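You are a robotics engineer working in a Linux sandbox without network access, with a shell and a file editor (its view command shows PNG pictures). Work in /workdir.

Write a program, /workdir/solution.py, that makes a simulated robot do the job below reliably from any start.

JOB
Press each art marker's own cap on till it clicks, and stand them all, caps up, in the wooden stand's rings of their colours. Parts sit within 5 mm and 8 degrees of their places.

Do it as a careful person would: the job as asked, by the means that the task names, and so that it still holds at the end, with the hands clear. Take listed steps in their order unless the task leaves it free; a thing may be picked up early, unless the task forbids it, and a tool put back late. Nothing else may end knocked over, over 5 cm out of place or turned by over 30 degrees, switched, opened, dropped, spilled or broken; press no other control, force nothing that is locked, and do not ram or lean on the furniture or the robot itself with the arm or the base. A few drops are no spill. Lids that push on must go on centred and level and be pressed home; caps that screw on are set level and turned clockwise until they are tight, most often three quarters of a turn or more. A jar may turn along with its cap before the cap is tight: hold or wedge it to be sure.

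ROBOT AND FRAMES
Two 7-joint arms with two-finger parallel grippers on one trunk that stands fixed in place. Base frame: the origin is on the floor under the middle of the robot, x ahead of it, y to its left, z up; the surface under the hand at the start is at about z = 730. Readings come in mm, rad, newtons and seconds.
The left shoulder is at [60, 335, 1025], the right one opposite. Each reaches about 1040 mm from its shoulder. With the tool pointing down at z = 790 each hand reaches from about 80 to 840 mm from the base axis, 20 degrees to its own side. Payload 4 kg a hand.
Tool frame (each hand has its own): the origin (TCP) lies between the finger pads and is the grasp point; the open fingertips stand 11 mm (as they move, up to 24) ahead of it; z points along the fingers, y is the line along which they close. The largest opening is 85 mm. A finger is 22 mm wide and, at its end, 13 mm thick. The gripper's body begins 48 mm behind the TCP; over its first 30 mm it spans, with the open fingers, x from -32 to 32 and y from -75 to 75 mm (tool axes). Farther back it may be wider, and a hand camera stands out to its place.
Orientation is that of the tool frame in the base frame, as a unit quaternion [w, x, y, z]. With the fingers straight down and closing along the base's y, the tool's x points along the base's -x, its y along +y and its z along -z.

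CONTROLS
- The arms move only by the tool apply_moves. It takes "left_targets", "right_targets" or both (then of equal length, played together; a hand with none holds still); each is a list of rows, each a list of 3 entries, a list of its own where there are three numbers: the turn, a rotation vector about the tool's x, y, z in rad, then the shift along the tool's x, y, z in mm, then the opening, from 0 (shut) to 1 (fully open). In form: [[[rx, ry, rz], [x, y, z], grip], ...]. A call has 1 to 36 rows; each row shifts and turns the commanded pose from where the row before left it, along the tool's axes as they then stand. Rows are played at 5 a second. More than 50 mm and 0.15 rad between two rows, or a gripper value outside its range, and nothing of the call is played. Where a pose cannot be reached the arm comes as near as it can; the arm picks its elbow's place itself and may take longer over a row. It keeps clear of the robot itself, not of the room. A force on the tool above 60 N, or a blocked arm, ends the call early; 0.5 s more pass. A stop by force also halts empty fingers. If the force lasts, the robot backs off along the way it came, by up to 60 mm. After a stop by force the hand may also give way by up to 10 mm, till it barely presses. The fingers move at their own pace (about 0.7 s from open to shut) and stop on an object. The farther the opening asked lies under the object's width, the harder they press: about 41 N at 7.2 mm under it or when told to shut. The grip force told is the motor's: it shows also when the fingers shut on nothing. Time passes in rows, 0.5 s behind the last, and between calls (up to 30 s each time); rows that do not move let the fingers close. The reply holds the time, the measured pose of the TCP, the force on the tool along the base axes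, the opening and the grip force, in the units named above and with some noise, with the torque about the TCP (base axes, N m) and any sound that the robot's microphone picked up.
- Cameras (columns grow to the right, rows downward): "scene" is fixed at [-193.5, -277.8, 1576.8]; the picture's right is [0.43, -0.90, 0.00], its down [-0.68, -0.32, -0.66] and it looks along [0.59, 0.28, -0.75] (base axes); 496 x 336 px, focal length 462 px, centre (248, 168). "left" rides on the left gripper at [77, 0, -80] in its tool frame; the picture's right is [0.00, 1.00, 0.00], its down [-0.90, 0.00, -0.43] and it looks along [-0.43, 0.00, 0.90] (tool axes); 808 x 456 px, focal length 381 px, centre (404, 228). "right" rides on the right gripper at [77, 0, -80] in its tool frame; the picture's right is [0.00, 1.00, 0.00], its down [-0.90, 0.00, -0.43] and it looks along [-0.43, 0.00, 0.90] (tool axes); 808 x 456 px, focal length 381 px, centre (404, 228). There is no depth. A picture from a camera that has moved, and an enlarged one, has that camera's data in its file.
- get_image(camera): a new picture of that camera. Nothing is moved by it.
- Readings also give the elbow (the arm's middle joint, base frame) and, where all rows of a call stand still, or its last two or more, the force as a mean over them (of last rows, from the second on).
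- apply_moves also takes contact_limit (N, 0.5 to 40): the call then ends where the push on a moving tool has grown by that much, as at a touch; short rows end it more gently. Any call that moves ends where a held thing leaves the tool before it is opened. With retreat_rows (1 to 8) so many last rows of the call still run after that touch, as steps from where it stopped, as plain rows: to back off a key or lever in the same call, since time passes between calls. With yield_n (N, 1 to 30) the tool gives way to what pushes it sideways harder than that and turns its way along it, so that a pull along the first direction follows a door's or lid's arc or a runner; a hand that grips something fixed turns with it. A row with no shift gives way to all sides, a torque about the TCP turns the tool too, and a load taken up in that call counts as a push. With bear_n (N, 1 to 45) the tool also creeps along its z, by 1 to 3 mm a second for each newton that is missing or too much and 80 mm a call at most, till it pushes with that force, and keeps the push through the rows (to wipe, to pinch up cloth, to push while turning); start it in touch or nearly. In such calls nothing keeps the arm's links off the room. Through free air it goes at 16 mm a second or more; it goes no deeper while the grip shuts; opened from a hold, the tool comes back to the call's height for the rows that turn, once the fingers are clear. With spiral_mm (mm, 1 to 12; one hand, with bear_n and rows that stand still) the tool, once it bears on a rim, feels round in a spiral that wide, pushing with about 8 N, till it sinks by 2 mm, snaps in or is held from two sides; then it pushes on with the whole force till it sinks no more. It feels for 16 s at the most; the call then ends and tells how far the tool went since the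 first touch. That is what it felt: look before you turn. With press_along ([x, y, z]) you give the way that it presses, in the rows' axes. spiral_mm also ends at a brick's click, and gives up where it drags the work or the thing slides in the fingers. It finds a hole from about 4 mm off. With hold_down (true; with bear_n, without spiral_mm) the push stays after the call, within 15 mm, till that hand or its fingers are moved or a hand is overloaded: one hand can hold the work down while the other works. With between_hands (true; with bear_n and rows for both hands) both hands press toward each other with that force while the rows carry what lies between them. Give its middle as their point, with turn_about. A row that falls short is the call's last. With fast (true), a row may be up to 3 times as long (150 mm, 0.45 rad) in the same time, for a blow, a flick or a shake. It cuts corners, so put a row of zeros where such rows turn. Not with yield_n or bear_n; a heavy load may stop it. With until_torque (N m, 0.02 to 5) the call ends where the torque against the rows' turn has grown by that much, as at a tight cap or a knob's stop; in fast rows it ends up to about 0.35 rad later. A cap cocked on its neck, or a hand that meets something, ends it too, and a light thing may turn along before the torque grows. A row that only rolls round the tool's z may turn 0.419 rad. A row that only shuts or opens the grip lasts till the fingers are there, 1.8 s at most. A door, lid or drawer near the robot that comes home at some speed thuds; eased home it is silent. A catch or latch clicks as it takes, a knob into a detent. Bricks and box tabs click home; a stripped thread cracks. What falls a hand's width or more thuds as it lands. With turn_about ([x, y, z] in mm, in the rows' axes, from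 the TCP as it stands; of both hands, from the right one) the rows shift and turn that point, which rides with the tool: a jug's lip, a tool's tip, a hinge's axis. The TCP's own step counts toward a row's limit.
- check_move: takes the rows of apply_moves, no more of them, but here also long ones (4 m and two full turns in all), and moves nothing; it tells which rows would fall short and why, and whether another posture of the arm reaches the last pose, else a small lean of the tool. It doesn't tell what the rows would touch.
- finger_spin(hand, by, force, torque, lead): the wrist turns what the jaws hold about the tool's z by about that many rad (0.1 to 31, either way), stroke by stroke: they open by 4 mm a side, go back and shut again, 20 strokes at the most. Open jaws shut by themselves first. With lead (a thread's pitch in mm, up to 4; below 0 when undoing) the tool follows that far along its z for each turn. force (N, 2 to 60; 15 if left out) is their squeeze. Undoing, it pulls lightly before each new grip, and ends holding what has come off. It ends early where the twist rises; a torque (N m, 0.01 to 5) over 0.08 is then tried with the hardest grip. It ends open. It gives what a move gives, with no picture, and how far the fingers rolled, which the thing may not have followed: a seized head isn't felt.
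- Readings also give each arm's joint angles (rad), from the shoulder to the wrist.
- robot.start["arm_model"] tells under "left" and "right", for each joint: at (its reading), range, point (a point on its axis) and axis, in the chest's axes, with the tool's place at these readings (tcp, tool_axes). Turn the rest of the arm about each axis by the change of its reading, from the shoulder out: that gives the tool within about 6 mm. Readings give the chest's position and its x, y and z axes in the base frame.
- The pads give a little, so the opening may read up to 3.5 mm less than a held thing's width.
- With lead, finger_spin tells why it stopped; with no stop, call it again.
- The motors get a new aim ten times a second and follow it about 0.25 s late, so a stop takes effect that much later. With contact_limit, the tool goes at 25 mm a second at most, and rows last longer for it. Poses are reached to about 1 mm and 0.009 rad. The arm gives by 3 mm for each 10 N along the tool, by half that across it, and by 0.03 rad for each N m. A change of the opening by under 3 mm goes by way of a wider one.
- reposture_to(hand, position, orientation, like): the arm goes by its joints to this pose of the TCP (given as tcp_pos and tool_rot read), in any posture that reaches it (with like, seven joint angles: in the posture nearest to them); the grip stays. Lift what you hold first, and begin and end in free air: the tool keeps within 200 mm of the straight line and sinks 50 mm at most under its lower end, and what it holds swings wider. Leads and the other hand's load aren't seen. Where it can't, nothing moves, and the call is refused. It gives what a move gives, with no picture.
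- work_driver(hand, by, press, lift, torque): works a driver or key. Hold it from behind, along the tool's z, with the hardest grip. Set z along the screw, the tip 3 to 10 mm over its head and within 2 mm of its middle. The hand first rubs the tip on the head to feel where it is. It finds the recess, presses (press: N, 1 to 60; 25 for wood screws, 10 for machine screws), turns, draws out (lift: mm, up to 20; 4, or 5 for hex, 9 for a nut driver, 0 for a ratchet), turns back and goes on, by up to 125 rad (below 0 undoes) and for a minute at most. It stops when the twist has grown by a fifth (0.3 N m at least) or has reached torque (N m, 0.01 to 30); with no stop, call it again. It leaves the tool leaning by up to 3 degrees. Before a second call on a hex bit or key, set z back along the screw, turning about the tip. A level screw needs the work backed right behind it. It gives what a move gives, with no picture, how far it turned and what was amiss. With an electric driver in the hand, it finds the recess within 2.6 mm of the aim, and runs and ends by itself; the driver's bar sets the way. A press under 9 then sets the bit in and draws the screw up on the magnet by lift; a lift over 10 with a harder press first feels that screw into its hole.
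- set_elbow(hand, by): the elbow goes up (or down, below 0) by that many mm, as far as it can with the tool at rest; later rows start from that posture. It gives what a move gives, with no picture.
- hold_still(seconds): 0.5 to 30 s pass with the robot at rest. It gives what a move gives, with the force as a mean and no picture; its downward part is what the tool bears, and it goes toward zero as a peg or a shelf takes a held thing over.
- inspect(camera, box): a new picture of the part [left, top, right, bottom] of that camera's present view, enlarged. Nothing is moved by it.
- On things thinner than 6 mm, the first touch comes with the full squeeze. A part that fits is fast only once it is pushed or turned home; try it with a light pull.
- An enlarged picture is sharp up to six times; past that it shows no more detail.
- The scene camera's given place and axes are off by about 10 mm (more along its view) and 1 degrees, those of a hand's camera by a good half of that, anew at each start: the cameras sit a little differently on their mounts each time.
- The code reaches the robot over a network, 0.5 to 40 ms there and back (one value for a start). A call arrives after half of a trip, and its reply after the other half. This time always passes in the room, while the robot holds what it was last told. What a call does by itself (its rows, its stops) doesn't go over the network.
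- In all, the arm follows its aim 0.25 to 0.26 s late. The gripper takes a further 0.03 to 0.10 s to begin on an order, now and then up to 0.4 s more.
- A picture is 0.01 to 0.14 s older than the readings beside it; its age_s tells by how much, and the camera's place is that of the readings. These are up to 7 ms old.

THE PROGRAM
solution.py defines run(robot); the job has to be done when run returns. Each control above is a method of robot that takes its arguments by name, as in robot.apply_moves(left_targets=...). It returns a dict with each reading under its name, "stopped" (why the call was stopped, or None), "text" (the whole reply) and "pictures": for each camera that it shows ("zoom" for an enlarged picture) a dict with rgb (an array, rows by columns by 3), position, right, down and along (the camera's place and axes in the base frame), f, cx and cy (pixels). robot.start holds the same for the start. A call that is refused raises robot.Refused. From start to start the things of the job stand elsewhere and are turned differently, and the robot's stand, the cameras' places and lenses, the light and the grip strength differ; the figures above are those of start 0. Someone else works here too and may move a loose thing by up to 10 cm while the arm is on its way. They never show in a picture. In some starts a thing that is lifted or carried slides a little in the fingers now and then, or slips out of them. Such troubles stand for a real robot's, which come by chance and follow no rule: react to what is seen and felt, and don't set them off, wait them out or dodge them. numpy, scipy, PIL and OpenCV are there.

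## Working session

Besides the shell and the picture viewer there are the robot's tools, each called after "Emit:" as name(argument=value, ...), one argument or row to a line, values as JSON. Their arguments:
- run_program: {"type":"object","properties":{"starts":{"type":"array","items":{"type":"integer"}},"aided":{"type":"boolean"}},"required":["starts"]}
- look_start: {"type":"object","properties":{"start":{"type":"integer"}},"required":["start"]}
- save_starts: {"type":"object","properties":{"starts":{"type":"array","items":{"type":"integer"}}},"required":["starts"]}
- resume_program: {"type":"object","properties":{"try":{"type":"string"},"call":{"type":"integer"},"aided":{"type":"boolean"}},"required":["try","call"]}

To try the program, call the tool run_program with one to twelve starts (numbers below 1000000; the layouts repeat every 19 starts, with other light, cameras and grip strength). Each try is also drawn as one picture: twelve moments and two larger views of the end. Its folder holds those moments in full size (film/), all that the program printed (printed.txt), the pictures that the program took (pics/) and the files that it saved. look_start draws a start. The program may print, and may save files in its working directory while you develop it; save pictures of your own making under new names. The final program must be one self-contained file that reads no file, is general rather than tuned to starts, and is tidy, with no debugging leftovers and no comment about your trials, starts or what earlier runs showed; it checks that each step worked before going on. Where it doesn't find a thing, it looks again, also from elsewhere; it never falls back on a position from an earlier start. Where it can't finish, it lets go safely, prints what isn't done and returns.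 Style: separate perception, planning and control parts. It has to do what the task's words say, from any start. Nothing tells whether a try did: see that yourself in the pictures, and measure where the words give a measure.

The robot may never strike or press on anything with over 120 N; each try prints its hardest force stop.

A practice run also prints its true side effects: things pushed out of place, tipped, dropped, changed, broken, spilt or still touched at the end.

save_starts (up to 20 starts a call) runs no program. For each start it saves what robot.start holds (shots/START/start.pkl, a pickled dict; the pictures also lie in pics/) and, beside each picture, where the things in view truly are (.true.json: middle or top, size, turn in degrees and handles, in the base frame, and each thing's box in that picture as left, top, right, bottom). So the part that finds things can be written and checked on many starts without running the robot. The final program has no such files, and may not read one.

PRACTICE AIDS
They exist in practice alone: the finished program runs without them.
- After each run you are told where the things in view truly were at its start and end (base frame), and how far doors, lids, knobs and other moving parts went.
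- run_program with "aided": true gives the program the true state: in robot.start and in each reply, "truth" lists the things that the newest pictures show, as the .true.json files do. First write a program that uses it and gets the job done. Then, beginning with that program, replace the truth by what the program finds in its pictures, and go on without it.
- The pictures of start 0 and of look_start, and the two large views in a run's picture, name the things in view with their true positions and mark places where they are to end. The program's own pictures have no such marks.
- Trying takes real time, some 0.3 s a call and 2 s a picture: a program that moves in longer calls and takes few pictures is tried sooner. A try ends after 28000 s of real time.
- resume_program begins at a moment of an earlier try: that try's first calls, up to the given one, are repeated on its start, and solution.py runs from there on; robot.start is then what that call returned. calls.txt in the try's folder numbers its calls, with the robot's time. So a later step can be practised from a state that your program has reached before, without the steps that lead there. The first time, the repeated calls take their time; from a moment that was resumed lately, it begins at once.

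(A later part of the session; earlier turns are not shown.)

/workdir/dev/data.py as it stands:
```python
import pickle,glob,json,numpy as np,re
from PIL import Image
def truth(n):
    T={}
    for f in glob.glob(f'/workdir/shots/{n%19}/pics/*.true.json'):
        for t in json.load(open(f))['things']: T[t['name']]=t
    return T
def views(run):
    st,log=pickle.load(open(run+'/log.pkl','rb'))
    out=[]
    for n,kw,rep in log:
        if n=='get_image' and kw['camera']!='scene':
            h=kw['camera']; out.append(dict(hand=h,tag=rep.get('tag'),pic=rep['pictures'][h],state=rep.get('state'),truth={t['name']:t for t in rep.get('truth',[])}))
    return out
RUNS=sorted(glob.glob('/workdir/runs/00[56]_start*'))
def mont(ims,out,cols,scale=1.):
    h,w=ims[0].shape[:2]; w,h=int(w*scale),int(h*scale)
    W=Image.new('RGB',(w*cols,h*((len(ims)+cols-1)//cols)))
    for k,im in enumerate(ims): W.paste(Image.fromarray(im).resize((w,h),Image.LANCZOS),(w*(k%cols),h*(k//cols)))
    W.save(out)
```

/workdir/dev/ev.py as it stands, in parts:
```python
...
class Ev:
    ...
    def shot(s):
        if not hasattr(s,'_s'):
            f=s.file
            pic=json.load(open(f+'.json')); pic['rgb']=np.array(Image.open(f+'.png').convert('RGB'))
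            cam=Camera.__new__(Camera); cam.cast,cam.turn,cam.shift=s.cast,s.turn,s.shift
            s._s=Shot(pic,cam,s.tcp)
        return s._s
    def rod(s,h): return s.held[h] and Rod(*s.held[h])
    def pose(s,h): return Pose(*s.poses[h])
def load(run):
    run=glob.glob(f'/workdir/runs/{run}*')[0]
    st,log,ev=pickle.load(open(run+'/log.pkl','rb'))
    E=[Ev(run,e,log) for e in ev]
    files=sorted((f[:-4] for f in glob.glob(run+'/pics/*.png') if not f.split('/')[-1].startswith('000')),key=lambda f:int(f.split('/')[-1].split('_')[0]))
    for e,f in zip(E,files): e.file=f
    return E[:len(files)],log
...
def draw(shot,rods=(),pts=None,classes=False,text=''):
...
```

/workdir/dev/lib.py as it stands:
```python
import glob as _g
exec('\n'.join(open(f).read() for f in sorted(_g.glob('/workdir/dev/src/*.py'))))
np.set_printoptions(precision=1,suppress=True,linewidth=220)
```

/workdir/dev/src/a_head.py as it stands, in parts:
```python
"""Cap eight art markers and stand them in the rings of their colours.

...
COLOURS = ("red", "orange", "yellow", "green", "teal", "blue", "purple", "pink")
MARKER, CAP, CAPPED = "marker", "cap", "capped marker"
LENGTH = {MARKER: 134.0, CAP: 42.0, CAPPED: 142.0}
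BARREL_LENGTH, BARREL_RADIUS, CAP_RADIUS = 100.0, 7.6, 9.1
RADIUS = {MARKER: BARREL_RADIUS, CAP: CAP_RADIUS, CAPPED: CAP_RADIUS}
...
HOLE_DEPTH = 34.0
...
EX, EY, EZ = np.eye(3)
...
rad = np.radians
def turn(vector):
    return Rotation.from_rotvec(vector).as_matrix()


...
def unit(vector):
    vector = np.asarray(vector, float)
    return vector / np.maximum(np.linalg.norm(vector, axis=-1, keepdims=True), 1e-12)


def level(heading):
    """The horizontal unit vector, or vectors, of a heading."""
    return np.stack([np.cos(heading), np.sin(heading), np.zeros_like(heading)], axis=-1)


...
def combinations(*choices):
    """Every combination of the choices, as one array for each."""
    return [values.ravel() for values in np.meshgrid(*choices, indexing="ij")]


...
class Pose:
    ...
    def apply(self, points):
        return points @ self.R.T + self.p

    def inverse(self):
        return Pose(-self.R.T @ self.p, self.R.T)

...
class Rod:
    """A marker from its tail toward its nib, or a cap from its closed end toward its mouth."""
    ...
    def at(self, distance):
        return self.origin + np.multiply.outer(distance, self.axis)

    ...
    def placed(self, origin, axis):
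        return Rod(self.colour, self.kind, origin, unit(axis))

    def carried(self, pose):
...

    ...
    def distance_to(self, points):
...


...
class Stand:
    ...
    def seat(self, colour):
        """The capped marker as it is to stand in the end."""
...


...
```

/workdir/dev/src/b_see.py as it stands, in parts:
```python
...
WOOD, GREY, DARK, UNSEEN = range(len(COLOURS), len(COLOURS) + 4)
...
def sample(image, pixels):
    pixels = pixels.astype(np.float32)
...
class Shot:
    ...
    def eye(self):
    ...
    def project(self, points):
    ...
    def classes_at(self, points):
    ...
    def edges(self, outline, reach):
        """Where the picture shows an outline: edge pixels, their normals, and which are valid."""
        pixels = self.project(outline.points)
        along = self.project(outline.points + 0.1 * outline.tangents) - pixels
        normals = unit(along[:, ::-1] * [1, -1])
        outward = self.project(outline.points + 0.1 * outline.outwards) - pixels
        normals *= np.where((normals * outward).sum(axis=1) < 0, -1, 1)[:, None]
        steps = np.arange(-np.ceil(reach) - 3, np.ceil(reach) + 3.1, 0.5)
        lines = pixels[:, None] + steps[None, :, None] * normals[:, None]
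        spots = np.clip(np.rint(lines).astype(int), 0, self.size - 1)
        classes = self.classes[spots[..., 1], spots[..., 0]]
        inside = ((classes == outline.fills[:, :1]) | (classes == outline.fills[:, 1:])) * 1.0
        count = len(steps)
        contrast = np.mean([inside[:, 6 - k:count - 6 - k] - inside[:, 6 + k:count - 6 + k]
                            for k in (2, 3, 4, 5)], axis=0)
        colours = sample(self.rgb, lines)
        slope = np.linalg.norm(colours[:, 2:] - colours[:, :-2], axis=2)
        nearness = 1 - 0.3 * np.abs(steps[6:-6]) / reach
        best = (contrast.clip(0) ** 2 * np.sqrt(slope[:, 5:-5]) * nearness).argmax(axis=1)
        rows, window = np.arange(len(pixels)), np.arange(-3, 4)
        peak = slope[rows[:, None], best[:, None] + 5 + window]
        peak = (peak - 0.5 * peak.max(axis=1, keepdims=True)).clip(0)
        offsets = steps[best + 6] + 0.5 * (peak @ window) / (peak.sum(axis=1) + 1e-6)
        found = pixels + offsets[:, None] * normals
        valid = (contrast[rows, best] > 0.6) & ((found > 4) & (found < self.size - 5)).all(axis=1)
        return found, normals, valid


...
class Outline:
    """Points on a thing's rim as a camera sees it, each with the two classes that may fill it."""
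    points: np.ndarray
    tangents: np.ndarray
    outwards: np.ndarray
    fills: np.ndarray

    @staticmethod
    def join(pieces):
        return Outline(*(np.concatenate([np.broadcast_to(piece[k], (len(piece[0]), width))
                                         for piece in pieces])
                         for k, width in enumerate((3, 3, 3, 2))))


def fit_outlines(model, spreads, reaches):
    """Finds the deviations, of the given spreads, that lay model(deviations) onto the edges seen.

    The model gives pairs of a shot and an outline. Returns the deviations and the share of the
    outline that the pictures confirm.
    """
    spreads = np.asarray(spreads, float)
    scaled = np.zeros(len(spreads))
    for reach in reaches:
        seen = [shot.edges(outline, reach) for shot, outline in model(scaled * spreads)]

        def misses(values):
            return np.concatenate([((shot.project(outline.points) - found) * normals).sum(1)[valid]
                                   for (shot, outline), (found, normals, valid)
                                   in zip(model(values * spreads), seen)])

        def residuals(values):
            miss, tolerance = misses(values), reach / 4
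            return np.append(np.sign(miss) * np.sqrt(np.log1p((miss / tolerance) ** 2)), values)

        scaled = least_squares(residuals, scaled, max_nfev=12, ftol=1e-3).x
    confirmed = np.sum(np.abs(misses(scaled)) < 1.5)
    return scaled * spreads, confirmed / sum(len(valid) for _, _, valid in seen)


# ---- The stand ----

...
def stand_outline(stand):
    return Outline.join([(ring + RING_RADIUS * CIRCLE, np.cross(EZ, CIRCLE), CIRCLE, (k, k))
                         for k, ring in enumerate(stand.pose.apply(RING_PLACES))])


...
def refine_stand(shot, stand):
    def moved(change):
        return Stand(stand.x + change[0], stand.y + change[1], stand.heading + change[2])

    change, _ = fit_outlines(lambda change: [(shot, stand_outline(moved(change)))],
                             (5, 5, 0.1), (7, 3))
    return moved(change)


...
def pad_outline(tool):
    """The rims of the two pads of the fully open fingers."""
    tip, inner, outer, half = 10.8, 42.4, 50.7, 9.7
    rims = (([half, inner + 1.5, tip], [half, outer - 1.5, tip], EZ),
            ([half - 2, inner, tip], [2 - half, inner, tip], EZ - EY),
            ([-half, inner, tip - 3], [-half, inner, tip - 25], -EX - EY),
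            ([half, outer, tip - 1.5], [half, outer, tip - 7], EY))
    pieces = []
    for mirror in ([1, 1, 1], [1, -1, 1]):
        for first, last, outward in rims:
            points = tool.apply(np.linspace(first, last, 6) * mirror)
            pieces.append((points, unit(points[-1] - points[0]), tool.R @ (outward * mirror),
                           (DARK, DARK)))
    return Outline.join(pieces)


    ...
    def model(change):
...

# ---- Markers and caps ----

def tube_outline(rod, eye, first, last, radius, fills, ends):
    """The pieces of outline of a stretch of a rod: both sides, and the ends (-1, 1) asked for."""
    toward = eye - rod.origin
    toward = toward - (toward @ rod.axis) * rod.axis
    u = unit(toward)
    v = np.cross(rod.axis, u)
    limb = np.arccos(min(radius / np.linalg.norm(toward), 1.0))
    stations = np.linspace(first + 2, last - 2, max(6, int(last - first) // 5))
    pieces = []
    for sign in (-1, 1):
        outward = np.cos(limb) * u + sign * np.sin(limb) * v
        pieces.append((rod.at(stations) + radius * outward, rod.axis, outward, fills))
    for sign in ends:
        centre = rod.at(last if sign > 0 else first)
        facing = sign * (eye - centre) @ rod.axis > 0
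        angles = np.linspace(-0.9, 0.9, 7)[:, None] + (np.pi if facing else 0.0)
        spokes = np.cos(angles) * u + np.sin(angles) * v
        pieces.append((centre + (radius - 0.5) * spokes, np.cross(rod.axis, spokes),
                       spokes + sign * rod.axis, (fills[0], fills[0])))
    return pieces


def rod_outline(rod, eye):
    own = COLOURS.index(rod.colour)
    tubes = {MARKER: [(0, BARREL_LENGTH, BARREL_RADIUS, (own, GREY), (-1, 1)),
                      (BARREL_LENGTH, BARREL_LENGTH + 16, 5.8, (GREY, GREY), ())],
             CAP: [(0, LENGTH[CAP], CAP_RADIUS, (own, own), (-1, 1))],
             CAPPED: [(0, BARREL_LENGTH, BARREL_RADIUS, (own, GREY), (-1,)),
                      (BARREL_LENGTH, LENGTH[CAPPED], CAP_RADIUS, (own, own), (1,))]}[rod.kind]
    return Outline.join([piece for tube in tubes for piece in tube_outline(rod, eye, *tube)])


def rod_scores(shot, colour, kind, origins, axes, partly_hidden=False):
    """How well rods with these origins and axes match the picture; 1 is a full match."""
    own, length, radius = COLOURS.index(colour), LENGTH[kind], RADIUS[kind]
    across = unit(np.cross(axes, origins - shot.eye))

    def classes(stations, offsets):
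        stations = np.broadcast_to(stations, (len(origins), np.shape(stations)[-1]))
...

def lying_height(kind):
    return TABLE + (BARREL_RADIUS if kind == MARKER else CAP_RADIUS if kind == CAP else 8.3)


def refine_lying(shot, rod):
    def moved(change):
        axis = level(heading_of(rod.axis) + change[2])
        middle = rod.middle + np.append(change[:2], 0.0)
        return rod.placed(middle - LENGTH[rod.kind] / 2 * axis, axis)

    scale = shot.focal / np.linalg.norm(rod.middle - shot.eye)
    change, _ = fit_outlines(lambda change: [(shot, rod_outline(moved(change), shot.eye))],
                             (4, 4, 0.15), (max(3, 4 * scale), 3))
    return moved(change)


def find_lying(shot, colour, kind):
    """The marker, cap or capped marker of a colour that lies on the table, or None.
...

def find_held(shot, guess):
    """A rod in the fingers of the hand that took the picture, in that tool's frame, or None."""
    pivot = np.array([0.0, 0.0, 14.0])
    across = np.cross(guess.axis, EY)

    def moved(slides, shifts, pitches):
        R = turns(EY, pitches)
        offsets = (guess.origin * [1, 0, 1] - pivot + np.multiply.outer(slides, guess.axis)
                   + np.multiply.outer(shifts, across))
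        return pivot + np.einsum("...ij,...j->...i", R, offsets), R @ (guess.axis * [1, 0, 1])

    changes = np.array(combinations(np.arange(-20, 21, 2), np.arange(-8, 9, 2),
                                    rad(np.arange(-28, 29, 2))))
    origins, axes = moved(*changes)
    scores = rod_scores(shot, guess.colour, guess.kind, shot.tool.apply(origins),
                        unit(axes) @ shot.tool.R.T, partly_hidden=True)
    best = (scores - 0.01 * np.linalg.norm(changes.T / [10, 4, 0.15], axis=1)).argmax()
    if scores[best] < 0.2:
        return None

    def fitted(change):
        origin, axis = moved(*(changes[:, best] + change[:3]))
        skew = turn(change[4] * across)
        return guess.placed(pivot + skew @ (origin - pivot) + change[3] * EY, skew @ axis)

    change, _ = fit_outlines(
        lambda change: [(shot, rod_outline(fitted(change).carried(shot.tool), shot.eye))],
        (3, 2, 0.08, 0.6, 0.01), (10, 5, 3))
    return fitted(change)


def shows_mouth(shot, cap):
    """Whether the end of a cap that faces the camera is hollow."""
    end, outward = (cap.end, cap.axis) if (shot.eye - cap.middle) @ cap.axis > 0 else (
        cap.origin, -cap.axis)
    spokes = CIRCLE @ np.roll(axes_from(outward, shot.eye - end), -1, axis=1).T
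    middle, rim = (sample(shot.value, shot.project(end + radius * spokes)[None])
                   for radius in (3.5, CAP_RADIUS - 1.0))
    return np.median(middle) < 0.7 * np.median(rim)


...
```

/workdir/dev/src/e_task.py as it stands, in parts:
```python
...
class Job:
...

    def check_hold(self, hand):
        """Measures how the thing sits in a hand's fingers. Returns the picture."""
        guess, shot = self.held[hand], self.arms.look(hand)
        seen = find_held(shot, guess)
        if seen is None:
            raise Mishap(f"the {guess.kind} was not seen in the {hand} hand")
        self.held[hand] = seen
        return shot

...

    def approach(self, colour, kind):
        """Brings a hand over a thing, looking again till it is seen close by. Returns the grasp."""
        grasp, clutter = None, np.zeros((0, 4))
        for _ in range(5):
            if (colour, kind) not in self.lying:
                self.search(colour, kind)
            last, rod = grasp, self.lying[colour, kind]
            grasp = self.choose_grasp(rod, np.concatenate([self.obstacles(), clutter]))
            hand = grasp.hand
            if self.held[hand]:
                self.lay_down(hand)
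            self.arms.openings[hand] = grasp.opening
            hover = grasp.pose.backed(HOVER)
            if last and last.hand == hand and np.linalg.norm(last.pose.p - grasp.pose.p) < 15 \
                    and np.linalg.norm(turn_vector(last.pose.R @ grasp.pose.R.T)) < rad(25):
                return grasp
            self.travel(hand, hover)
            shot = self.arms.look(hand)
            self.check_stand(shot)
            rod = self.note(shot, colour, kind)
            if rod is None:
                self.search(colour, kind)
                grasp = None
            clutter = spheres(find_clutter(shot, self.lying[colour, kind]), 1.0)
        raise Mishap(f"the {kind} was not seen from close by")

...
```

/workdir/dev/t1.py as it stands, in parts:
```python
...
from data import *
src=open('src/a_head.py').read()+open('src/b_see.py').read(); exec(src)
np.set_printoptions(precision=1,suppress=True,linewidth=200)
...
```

View /workdir/dev/m.png

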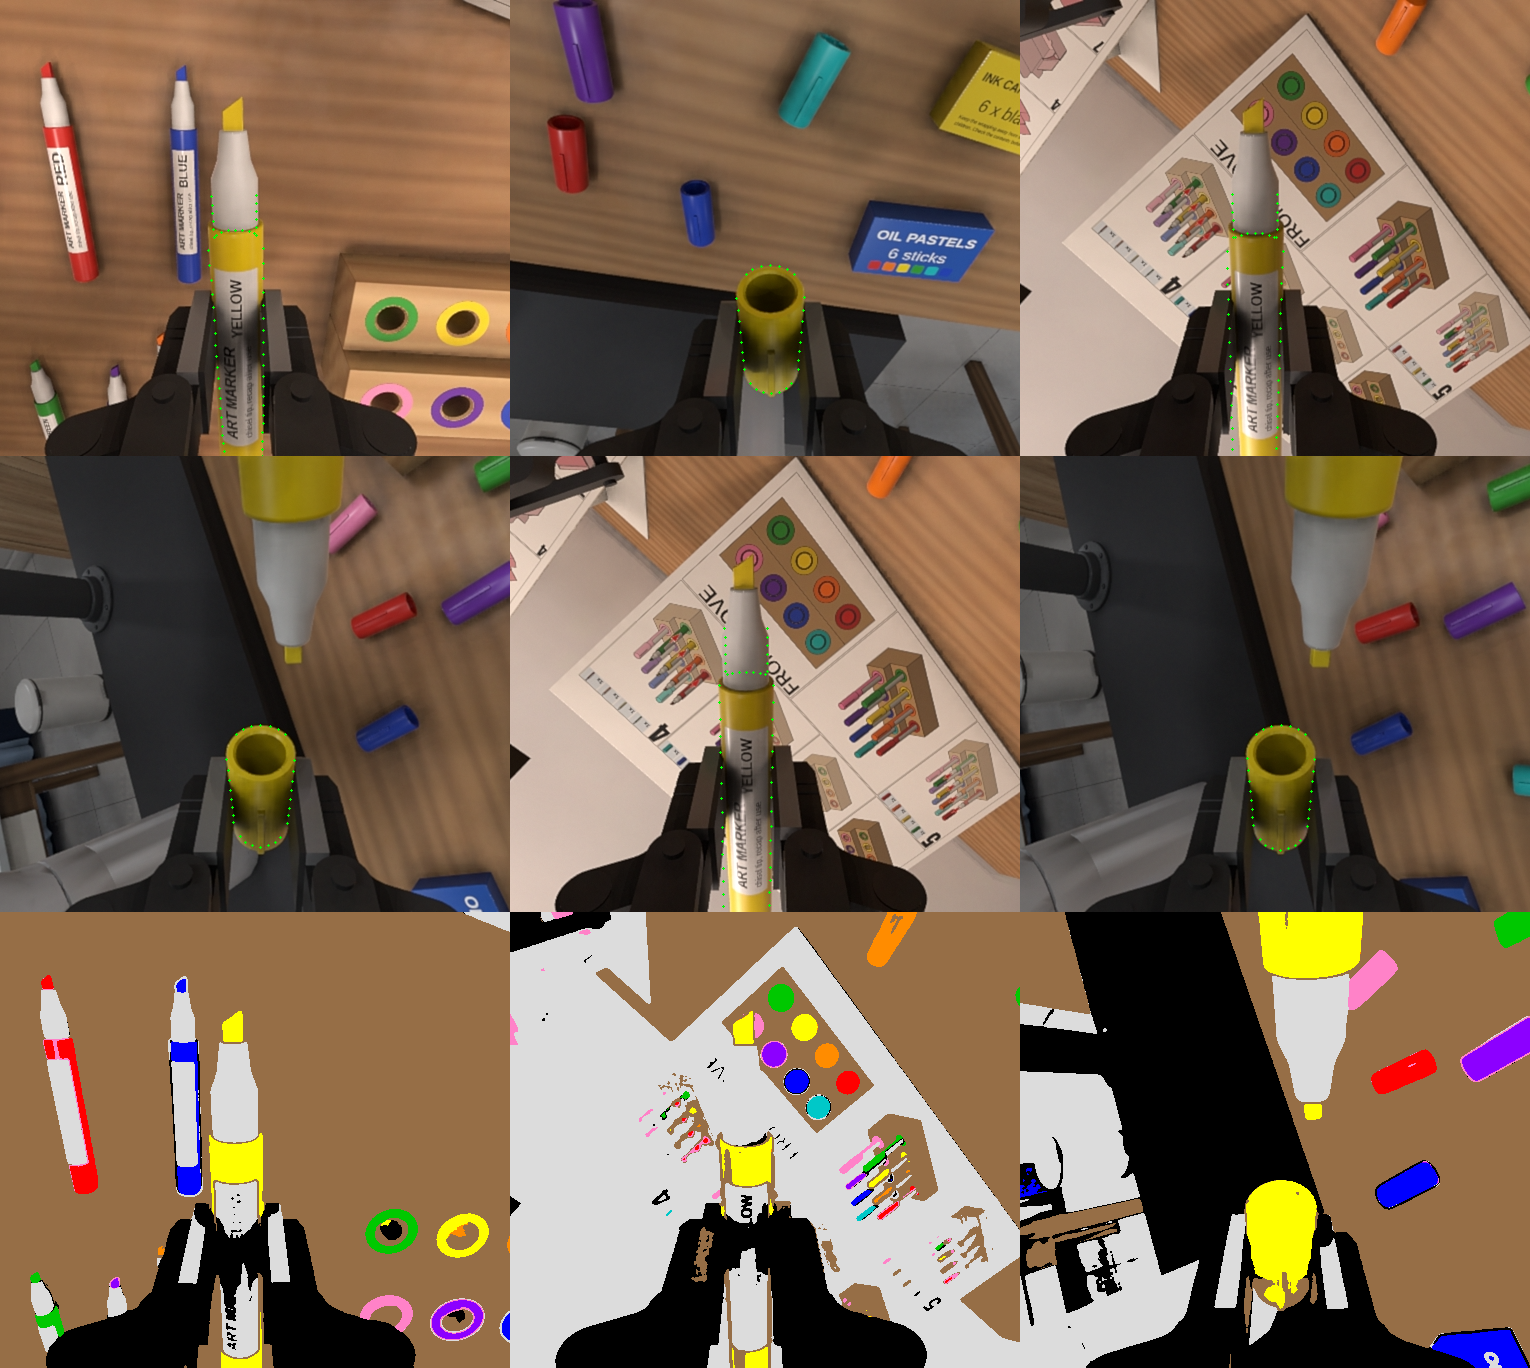

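```bash
cd /workdir/dev; python3 - <<'E'
from ev import *
E,log=load('008')
def unwarp(shot,rod,lo,hi,k=8):
    n=unit(np.cross(rod.axis,rod.origin-shot.eye))
    s,t=np.meshgrid(np.arange(lo,hi,1/k),np.arange(-11,11,1/k))
    im=sample(shot.rgb,shot.project(rod.at(s)+t[...,None]*n)).astype(np.uint8).copy()
    for v in range(int(lo),int(hi)):
        if v%5==0: cv2.line(im,(int((v-lo)*k),0),(int((v-lo)*k),8 if v%10 else 16),(0,0,255),1)
        if v%10==0: cv2.putText(im,str(v),(int((v-lo)*k)+2,16),0,0.45,(255,255,255),1)
    for t in (-7.6,-6,6,7.6): im[int((t+11)*k),::8]=(0,255,0)
    return im
e=[e for e in E if 'approach' in e.where][0]
ims=[]
for c in ('yellow','blue'):
    t=e.truth[c+' art marker']; a=level(rad(t['yaw']+90)); r=Rod(c,MARKER,np.array(t['centre'][:2]+[737.6])-67*a,a)
    f=find_lying(e.shot,c,MARKER); print(c,t['centre'],f.middle,'eye station',(e.shot.eye-r.origin)@a,e.shot.eye[2]-737.6)
    ims.append(unwarp(e.shot,r,-10,145))
H=[e for e in E if 'check_hold' in e.where]
e=H[0]; r=e.rod('left').carried(e.shot.tool); ims.append(unwarp(e.shot,r,-10,145)); print((e.shot.eye-r.origin)@r.axis,r.distance_to(e.shot.eye))
e=H[3]; r=H[0].rod('left').carried(e.pose('left')); ims.append(unwarp(e.shot,r,-10,145)); print((e.shot.eye-r.origin)@r.axis,r.distance_to(e.shot.eye))
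mont(ims,'m.png',1,1)
E
```

```text
yellow [485.0, 134.0, 738.0] [483.3 133.2 737.6] eye station 125.75647007977008 232.1622494893537
blue [486.0, 169.0, 738.0] [484.7 168.7 737.6] eye station 124.23152349718954 232.1622494893537
139.08057601860315 103.90647228051064
79.28583635135058 66.06374508838724
```

View /workdir/dev/m.png

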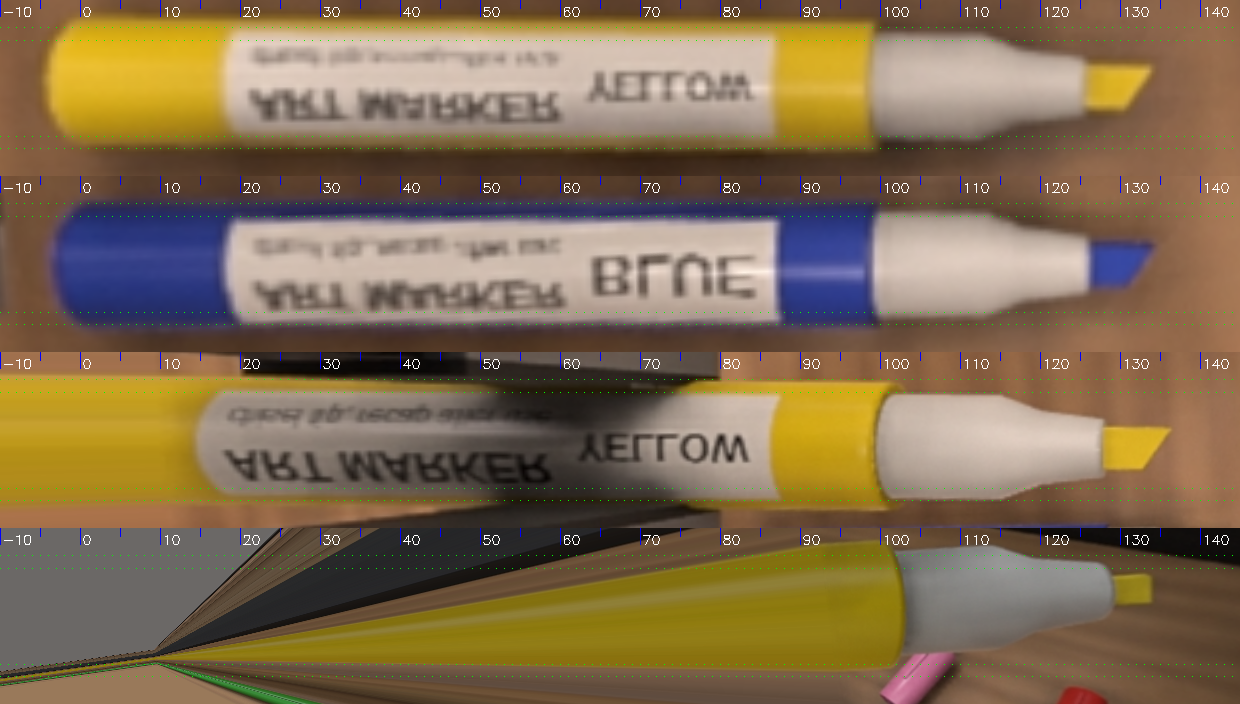

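```bash
cd /workdir/dev; python3 - <<'E'
s=open('src/b_see.py').read()
a=s.index('def fit_outlines'); b=s.index('# ---- The stand ----')
s=s[:a]+'''def fit_outlines(model, spreads, reaches, start=0.0):
    """Finds the deviations, of the given spreads, that lay model(deviations) onto the edges seen.

    The model gives pairs of a shot and an outline. Blur may shift all edges a little outward.
    """
    spreads = np.append(spreads, 0.5)
    scaled = np.append(start / spreads[:-1], 0.0)
    for reach in reaches:
        seen = [shot.edges(outline, reach) for shot, outline in model((scaled * spreads)[:-1])]

        def residuals(values):
            *change, blur = values * spreads
            miss = blur + np.concatenate([
                ((shot.project(outline.points) - found) * normals).sum(axis=1)[valid]
                for (shot, outline), (found, normals, valid) in zip(model(np.array(change)), seen)])
            return np.append(np.sign(miss) * np.sqrt(np.log1p((4 * miss / reach) ** 2)), values)

        scaled = least_squares(residuals, scaled, max_nfev=12, ftol=1e-3).x
    return (scaled * spreads)[:-1]


'''+s[b:]
s=s.replace("change, _ = fit_outlines","change = fit_outlines")
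s=s.replace('''stand_outline(moved(change)))],
                             (5''','''stand_outline(moved(change)))],
                          (5''')
s=s.replace('''        inside = ((classes == outline.fills[:, :1]) | (classes == outline.fills[:, 1:])) * 1.0
''','''        inside = (classes == outline.fills) * 1.0
''').replace("each with the two classes that may fill it","each with the class that lies inside it").replace("(3, 3, 3, 2)","(3, 3, 3, 1)").replace("CIRCLE, (k, k))","CIRCLE, k)").replace('''tool.R @ (outward * mirror),
                           (DARK, DARK)))''','''tool.R @ (outward * mirror), DARK))''')
a=s.index('# ---- Markers and caps ----'); b=s.index('def lying_height')
s=s[:a]+'''# ---- Markers and caps ----

OWN = -1
# Stretches that a rod shows whichever way its label is turned: from, to, radius and class.
STRETCHES = {
    MARKER: [(2, 20, BARREL_RADIUS, OWN), (89.5, 98.5, BARREL_RADIUS, OWN), (102, 112, 6.4, GREY),
             (118, 124, 4.1, GREY)],
    CAP: [(2, 20, CAP_RADIUS, OWN), (23, 40, CAP_RADIUS, OWN)],
    CAPPED: [(2, 20, BARREL_RADIUS, OWN), (102, 119, CAP_RADIUS, OWN), (122, 140, CAP_RADIUS, OWN)]}
# Where its own colour ends: station, direction, radius, and the radius of what comes next.
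RIMS = {MARKER: [(0, -1, 7.0, 0), (BARREL_LENGTH, 1, 7.3, 6.4), (126, -1, 2.2, 3.8)],
        CAP: [(0, -1, 8.6, 0), (LENGTH[CAP], 1, 8.9, 0)],
        CAPPED: [(0, -1, 7.0, 0), (LENGTH[CAPPED], 1, 8.6, 0)]}


def facing_frame(origins, axes, eye):
    """For rods: the directions across them toward the eye and sideways, and the eye's distance."""
    toward = eye - origins
    toward = toward - (toward * axes).sum(axis=-1, keepdims=True) * axes
    return unit(toward), np.cross(axes, unit(toward)), np.linalg.norm(toward, axis=-1)


def rod_outline(rod, eye):
    own = COLOURS.index(rod.colour)
    near, aside, distance = facing_frame(rod.origin, rod.axis, eye)
    pieces = []
    for first, last, radius, fill in STRETCHES[rod.kind]:
        limb = np.arccos(min(radius / distance, 1.0))
        for side in (-1, 1):
            outward = np.cos(limb) * near + side * np.sin(limb) * aside
            pieces.append((rod.at(np.linspace(first, last, 5)) + radius * outward, rod.axis, outward,
                           own if fill == OWN else fill))
    angles = np.linspace(-0.8, 0.8, 7)[:, None]
    spokes = np.cos(angles) * near + np.sin(angles) * aside
    for station, direction, radius, next_radius in RIMS[rod.kind]:
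        centre = rod.at(station)
        if direction * (eye - centre) @ rod.axis > 0:
            radius = next_radius or -radius
        pieces.append((centre + radius * spokes, np.cross(rod.axis, spokes), direction * rod.axis, own))
    return Outline.join(pieces)


def rod_scores(shot, colour, kind, origins, axes, partly_hidden=False):
    """How well rods with these origins and axes match the picture; 1 is a full match."""
    own, radius = COLOURS.index(colour), RADIUS[kind]
    near, aside, _ = facing_frame(origins, axes, shot.eye)

    def share(wanted, stations, sideways, toward):
        """The share of some probes, laid out in each rod's frame, that show the wanted classes."""
        stations, sideways = combinations(stations, sideways)
        points = ((origins + np.reshape(toward, (-1, 1)) * near)[:, None]
                  + stations[:, None] * axes[:, None] + sideways[:, None] * aside[:, None])
        weights = np.zeros(UNSEEN + 1)
        weights[[DARK, UNSEEN]] = 0.8 if partly_hidden else 0.0
        weights[wanted] = 1.0
        return weights[shot.classes_at(points)].mean(axis=1)

    foreign = [k for k in range(UNSEEN) if k != own]
    score = np.ones(len(origins))
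    for first, last, girth, fill in STRETCHES[kind]:
        stations = np.linspace(first + 1, last - 1, 3)
        inside = share(own if fill == OWN else fill, stations, np.array([-0.7, 0, 0.7]) * girth,
                       0.7 * girth)
        score *= 0.15 + 0.85 * inside
        if fill == OWN:
            for side in (-1, 1):
                score *= 0.6 + 0.4 * share(foreign, stations, [side * (girth + 2.5)], 0.0)
    for station, direction, girth, next_radius in RIMS[kind]:
        if not next_radius:
            faces = direction * ((shot.eye - origins - station * axes) * axes).sum(axis=1) > 0
            score *= 0.4 + 0.6 * share(foreign, [station + 3 * direction], (-2, 2),
                                       np.where(faces, -girth - 1, girth + 1))
    if kind == MARKER:
        score *= 0.6 + 0.4 * share(own, (128, 130), (0,), 1.0)
    if kind != CAP:
        score *= 0.4 + 0.6 * share([own, GREY], np.arange(26, 87, 12), (-2.5, 2.5), radius - 0.5)
    return score


def rod_score(shot, rod, partly_hidden=False):
    return rod_scores(shot, rod.colour, rod.kind, rod.origin[None], rod.axis[None],
                      partly_hidden)[0]


def match_rod(shot, guess, pivot, shifts, tilts, least_score=0.3):
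    """A partly hidden rod near a guess, or None.

    Shifts (three) and tilts (two, about the pivot) are vectors as long as their likely errors.
    """
    shifts, tilts = np.array(shifts), np.array(tilts)

    def moved(changes):
        R = turn(changes[..., 3:] @ tilts)
        return pivot + R @ (guess.origin - pivot) + changes[..., :3] @ shifts, R @ guess.axis

    lever = np.linalg.norm([guess.origin - pivot, guess.end - pivot], axis=1).max()
    sizes = np.append(np.linalg.norm(shifts, axis=1), lever * np.linalg.norm(tilts, axis=1))
    counts = np.minimum(sizes, 9).astype(int)
    grid = np.column_stack(combinations(*(np.arange(-n, n + 1) * 2.5 / max(n, 1) for n in counts)))
    grid = grid[np.linalg.norm(grid, axis=1) < 3.3]
    scores = rod_scores(shot, guess.colour, guess.kind, *moved(grid), partly_hidden=True)
    start = grid[(scores * np.exp(-0.02 * (grid ** 2).sum(axis=1))).argmax()]
    scale = shot.focal / guess.distance_to(shot.eye)
    change = fit_outlines(lambda c: [(shot, rod_outline(guess.placed(*moved(c)), shot.eye))],
                          np.ones(5), (max(3 * scale, 4), max(1.5 * scale, 3), 3), start)
    rod = guess.placed(*moved(change))
    return rod if rod_score(shot, rod, partly_hidden=True) > least_score else None


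'''+s[b:]
s=s.replace('''rod_outline(moved(change), shot.eye))],
                             (4, 4''','''rod_outline(moved(change), shot.eye))],
                          (4, 4''')
a=s.index('def find_held'); b=s.index('def shows_mouth')
s=s[:a]+'''def find_held(shot, guess):
    """A rod in the fingers of the hand that took the picture, in that tool's frame, or None."""
    axis = unit(guess.axis * [1, 0, 1])
    guess = guess.placed(guess.middle * [1, 0, 1] - LENGTH[guess.kind] / 2 * axis, axis)
    rod, closing = guess.carried(shot.tool), shot.tool.R[:, 1]
    across = np.cross(rod.axis, closing)
    seen = match_rod(shot, rod, shot.tool.apply(14 * EZ), (7 * rod.axis, 2.5 * across, 0.6 * closing),
                     (0.12 * closing, 0.008 * across))
    return seen and seen.carried(shot.tool.inverse())


def find_offered(shot, guess, closing):
    """A rod that the other hand holds out, its fingers closing this way, or None."""
    across = np.cross(guess.axis, closing)
    return match_rod(shot, guess, guess.at(BARREL_LENGTH), (3 * guess.axis, 4 * across, 1.9 * closing),
                     (0.06 * closing, 0.009 * across))


def find_standing(shot, seat):
    """The capped marker that stands in its seat, or None."""
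    return match_rod(shot, seat, seat.at(HOLE_DEPTH), (3 * EZ, EX, EY), (0.025 * EX, 0.025 * EY), 0.02)


'''+s[b:]
open('src/b_see.py','w').write(s)
E
cat > t3.py <<'E'
from ev import *
import sys,time
np.set_printoptions(precision=1)
E,log=load(sys.argv[1])
H=[e for e in E if 'check_hold' in e.where]
g={'left':H[0].rod('left'),'right':H[1].rod('right')}; ims=[]
for e in H[:10]:
    t0=time.time(); r=find_held(e.shot,g[e.hand]); t0=time.time()-t0
    if r is None: print(e.call,'none'); continue
    w=r.carried(e.shot.tool); t=e.truth.get(f'{r.colour} art marker'+(' cap' if r.kind==CAP else ''))
    print(e.call,r.kind,'mid',r.middle,'pitch %.1f'%np.degrees(np.arctan2(r.axis[2],r.axis[0])),'err',(w.middle-t['centre'])@e.shot.tool.R,'tilt %.1f'%np.degrees(np.arccos(w.axis[2]*(1 if r.kind==MARKER else -1))),t['tilt'],'sc %.2f'%rod_score(e.shot,w,True),'%.1fs'%t0,end=' ')
    o=None
    if r.kind==CAP:
        print(shows_mouth(e.shot,w),end=' ')
        if 'press_cap' in e.where:
            m=g['left'].carried(e.pose('left')); o=find_offered(e.shot,m,e.pose('left').R[:,1])
            if o: oo=o.carried(e.pose('left').inverse()); print('offered',oo.middle,'%.1f'%np.degrees(np.arctan2(oo.axis[2],oo.axis[0])),'nib',oo.end,'err',(o.middle-e.truth[f'{r.colour} art marker']['centre'])@e.shot.tool.R,'sc %.2f'%rod_score(e.shot,o,True),end='')
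    else: print('nib',r.end,end='')
    print(); ims.append(draw(e.shot,[w,o],text=str(e.call))[:,250:560])
mont(ims,'m.png',5,1)
E
python3 t3.py 008
```

```text
36 marker mid [ 2.9  0.1 16.2] pitch 5.7 err [ 0.5 -0.2 -1.4] tilt 90.8 90 sc 0.72 0.4s nib [69.5 -0.4 22.9]
46 cap mid [ 8.4 -0.  17.3] pitch -18.3 err [ 8.   0.4 -0.1] tilt 93.1 90 sc 0.37 0.3s False 
52 marker mid [ 2.7 -0.1 17.8] pitch 1.4 err [ 0.9 -0.  -0.2] tilt 119.6 120 sc 0.40 0.3s nib [69.7  0.2 19.4]
53 cap mid [13.  -0.  14.5] pitch -22.4 err [12.4  0.3 -0.9] tilt 121.2 118 sc 0.70 0.3s False offered [ 0.8 -0.5 18. ] 1.6 nib [67.7  0.  19.8] err [ 0.9 -0.1 -0.7] sc 0.39
60 marker mid [ 2.7 -0.  18.2] pitch 0.8 err [1.2 0.2 0.5] tilt 119.6 120 sc 0.40 0.3s nib [69.7  0.2 19.1]
61 cap mid [ 2.   0.  17.2] pitch -17.8 err [1.  0.5 0.8] tilt 120.8 121 sc 0.53 0.3s True offered [ 0.8 -0.3 17.9] 1.7 nib [67.8  0.2 19.9] err [ 0.6  0.3 -0.3] sc 0.38
67 marker mid [ 2.7 -0.  18.1] pitch 0.8 err [ 1.5 -0.3  0.2] tilt 120.1 120 sc 0.40 0.3s nib [69.7  0.2 19.1]
68 cap mid [18.8 -0.  12.6] pitch -20.2 err [17.9 -0.1 -3.5] tilt 129.0 127 sc 0.91 0.2s False offered [ 0.9  0.4 17.9] 1.4 nib [67.9  0.8 19.6] err [0.3 0.  0.1] sc 0.38
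80 marker mid [ 2.6  0.  18.5] pitch 0.4 err [ 0.9 -0.1  1. ] tilt 116.8 118 sc 0.34 0.3s nib [69.6  0.3 19. ]
81 cap mid [11.5 -0.  15.2] pitch -21.4 err [11.1  0.1 -0.7] tilt 118.9 116 sc 0.63 0.2s False offered [ 1.2 -0.3 17.4] 1.6 nib [68.2  0.2 19.3] err [ 1.1 -0.4 -0. ] sc 0.37
```

View /workdir/dev/m.png

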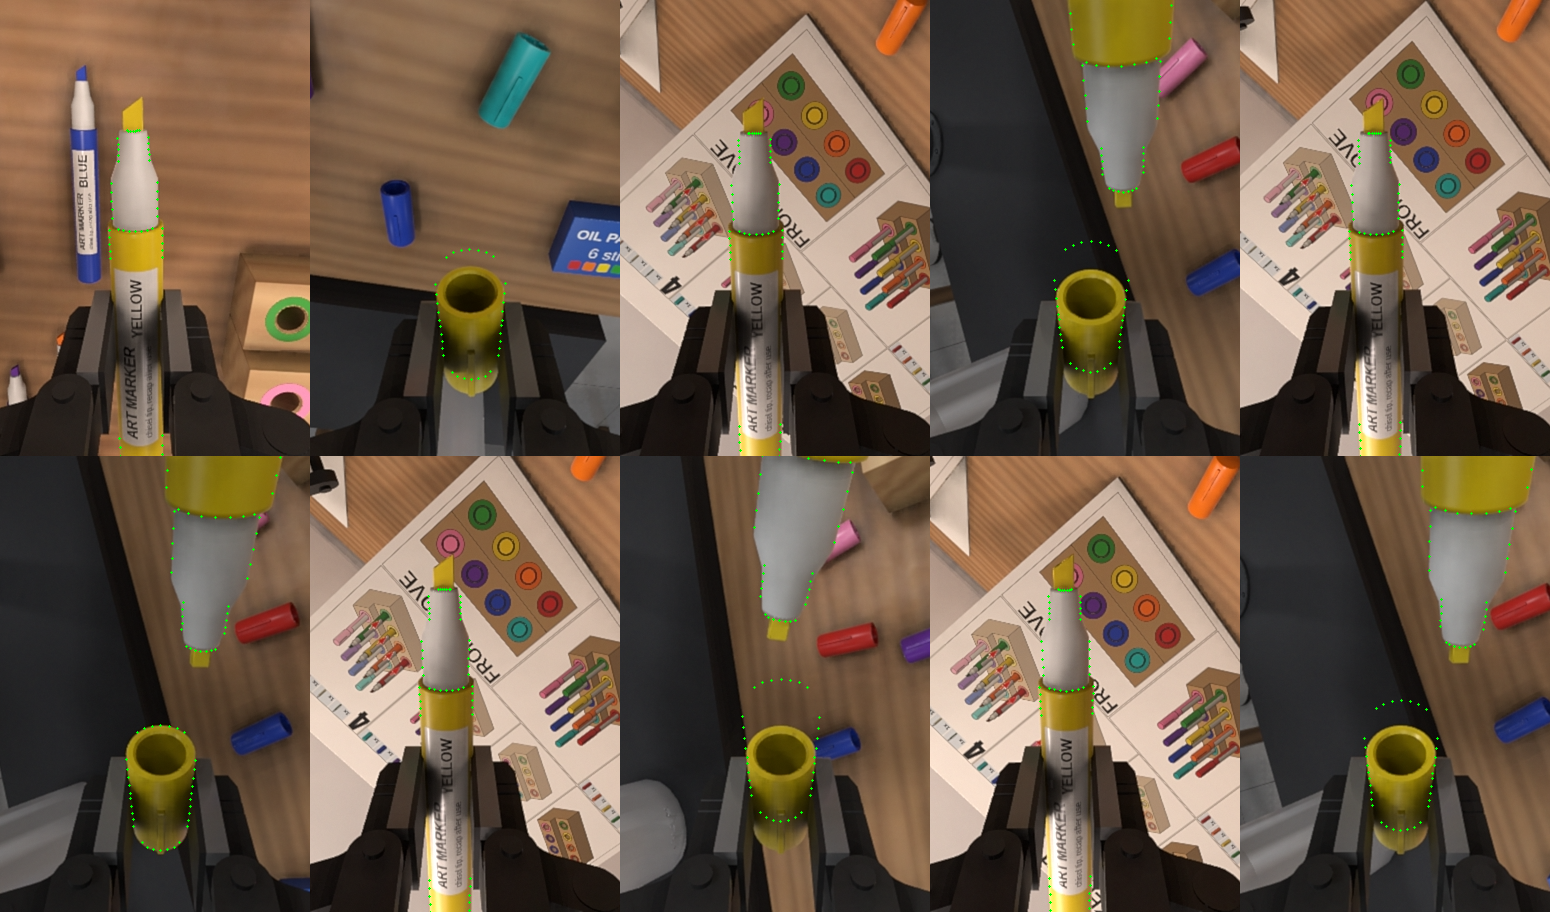

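```bash
cd /workdir/dev; wc -l src/*.py; cat src/a_head.py
```

```text
  174 src/a_head.py
  473 src/b_see.py
  294 src/c_plan.py
  115 src/d_control.py
  353 src/e_task.py
 1409 total
"""Cap eight art markers and stand them in the rings of their colours.

For each colour the left hand takes the marker and the right hand its cap. The cap is pressed on
in the air till it clicks, the right hand takes the marker over by the end of its cap, and lowers
it into its ring. Lengths are in mm and angles in rad, in the base frame unless said otherwise.
"""
from dataclasses import dataclass

import cv2
import numpy as np
from scipy.optimize import least_squares
from scipy.spatial.transform import Rotation

# ======================================================================================
# The things and the robot
# ======================================================================================

COLOURS = ("red", "orange", "yellow", "green", "teal", "blue", "purple", "pink")
MARKER, CAP, CAPPED = "marker", "cap", "capped marker"
LENGTH = {MARKER: 134.0, CAP: 42.0, CAPPED: 142.0}
BARREL_LENGTH, BARREL_RADIUS, CAP_RADIUS = 100.0, 7.6, 9.1
RADIUS = {MARKER: BARREL_RADIUS, CAP: CAP_RADIUS, CAPPED: CAP_RADIUS}

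TABLE = 730.0
STAND_HALF = (92.0, 48.0)
TIER_HEIGHTS = (44.0, 62.0)
RING_PITCH, RING_RADIUS, RING_INNER = 44.0, 15.9, 10.3
HOLE_DEPTH = 34.0

HANDS = ("left", "right")
SIDE = {"left": 1.0, "right": -1.0}
OTHER = {"left": "right", "right": "left"}
FULL_OPENING = 85.0
CAMERA_PLACE = np.array([77.0, 0.0, -80.0])
CAMERA_AXES = np.array([[0.0, -0.9026, -0.4305], [1.0, 0.0, 0.0], [0.0, -0.4305, 0.9026]])

# ======================================================================================
# Geometry
# ======================================================================================

EX, EY, EZ = np.eye(3)
DOWN = np.diag([-1.0, 1.0, -1.0])
rad = np.radians


def turn(vector):
    return Rotation.from_rotvec(vector).as_matrix()


def turn_vector(matrix):
    return Rotation.from_matrix(matrix).as_rotvec()


def unit(vector):
    vector = np.asarray(vector, float)
    return vector / np.maximum(np.linalg.norm(vector, axis=-1, keepdims=True), 1e-12)


def level(heading):
    """The horizontal unit vector, or vectors, of a heading."""
    return np.stack([np.cos(heading), np.sin(heading), np.zeros_like(heading)], axis=-1)


def heading_of(vector):
    return float(np.arctan2(vector[1], vector[0]))


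def wrap(angle):
    return (angle + np.pi) % (2 * np.pi) - np.pi


def axes_from(x, z):
    """The axes whose x is given and whose z lies nearest to the given one."""
    x = unit(x)
    y = unit(np.cross(z, x))
    return np.stack(np.broadcast_arrays(x, y, np.cross(x, y)), axis=-1)


def combinations(*choices):
    """Every combination of the choices, as one array for each."""
    return [values.ravel() for values in np.meshgrid(*choices, indexing="ij")]


def turns(axis, angles):
    return turn(np.multiply.outer(angles, axis))


@dataclass
class Pose:
    """A position and axes, or arrays of them from which one is to be chosen."""
    p: np.ndarray
    R: np.ndarray

    def __getitem__(self, index):
        return Pose(self.p[index], self.R[index])

    def apply(self, points):
        return points @ self.R.T + self.p

    def inverse(self):
        return Pose(-self.R.T @ self.p, self.R.T)

    def shifted(self, shift):
        return Pose(self.p + shift, self.R)

    def backed(self, distance):
        return self.shifted(-distance * self.R[..., 2])

    def raised_to(self, height):
        return self.shifted(max(height - self.p[2], 0.0) * EZ)

    def backed_to(self, height):
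        return self.backed(max(height - self.p[2], 0.0) / max(-self.R[2, 2], 0.5))


@dataclass
class Rod:
    """A marker from its tail toward its nib, or a cap from its closed end toward its mouth."""
    colour: str
    kind: str
    origin: np.ndarray
    axis: np.ndarray

    def at(self, distance):
        return self.origin + np.multiply.outer(distance, self.axis)

    @property
    def end(self):
        return self.at(LENGTH[self.kind])

    @property
    def middle(self):
        return self.at(LENGTH[self.kind] / 2)

    def placed(self, origin, axis):
        return Rod(self.colour, self.kind, origin, unit(axis))

    def carried(self, pose):
        return self.placed(pose.apply(self.origin), pose.R @ self.axis)

    def shifted(self, shift):
        return self.placed(self.origin + shift, self.axis)

    def reversed(self):
        return self.placed(self.end, -self.axis)

    def distance_to(self, points):
        stations = np.clip((points - self.origin) @ self.axis, 0.0, LENGTH[self.kind])
        return np.linalg.norm(points - self.at(stations), axis=-1)


@dataclass
class Stand:
    """The stand's middle on the table and its heading. The first four colours are the low tier."""
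    x: float
    y: float
    heading: float

    @property
    def pose(self):
        return Pose(np.array([self.x, self.y, TABLE]), turn(self.heading * EZ))

    def ring(self, colour):
        return self.pose.apply(RING_PLACES[COLOURS.index(colour)])

    def seat(self, colour):
        """The capped marker as it is to stand in the end."""
        return Rod(colour, CAPPED, self.ring(colour) - HOLE_DEPTH * EZ, EZ)


RING_PLACES = np.array([[(k - 1.5) * RING_PITCH, (tier - 0.5) * STAND_HALF[1], TIER_HEIGHTS[tier]]
                        for tier in (0, 1) for k in range(4)])
```

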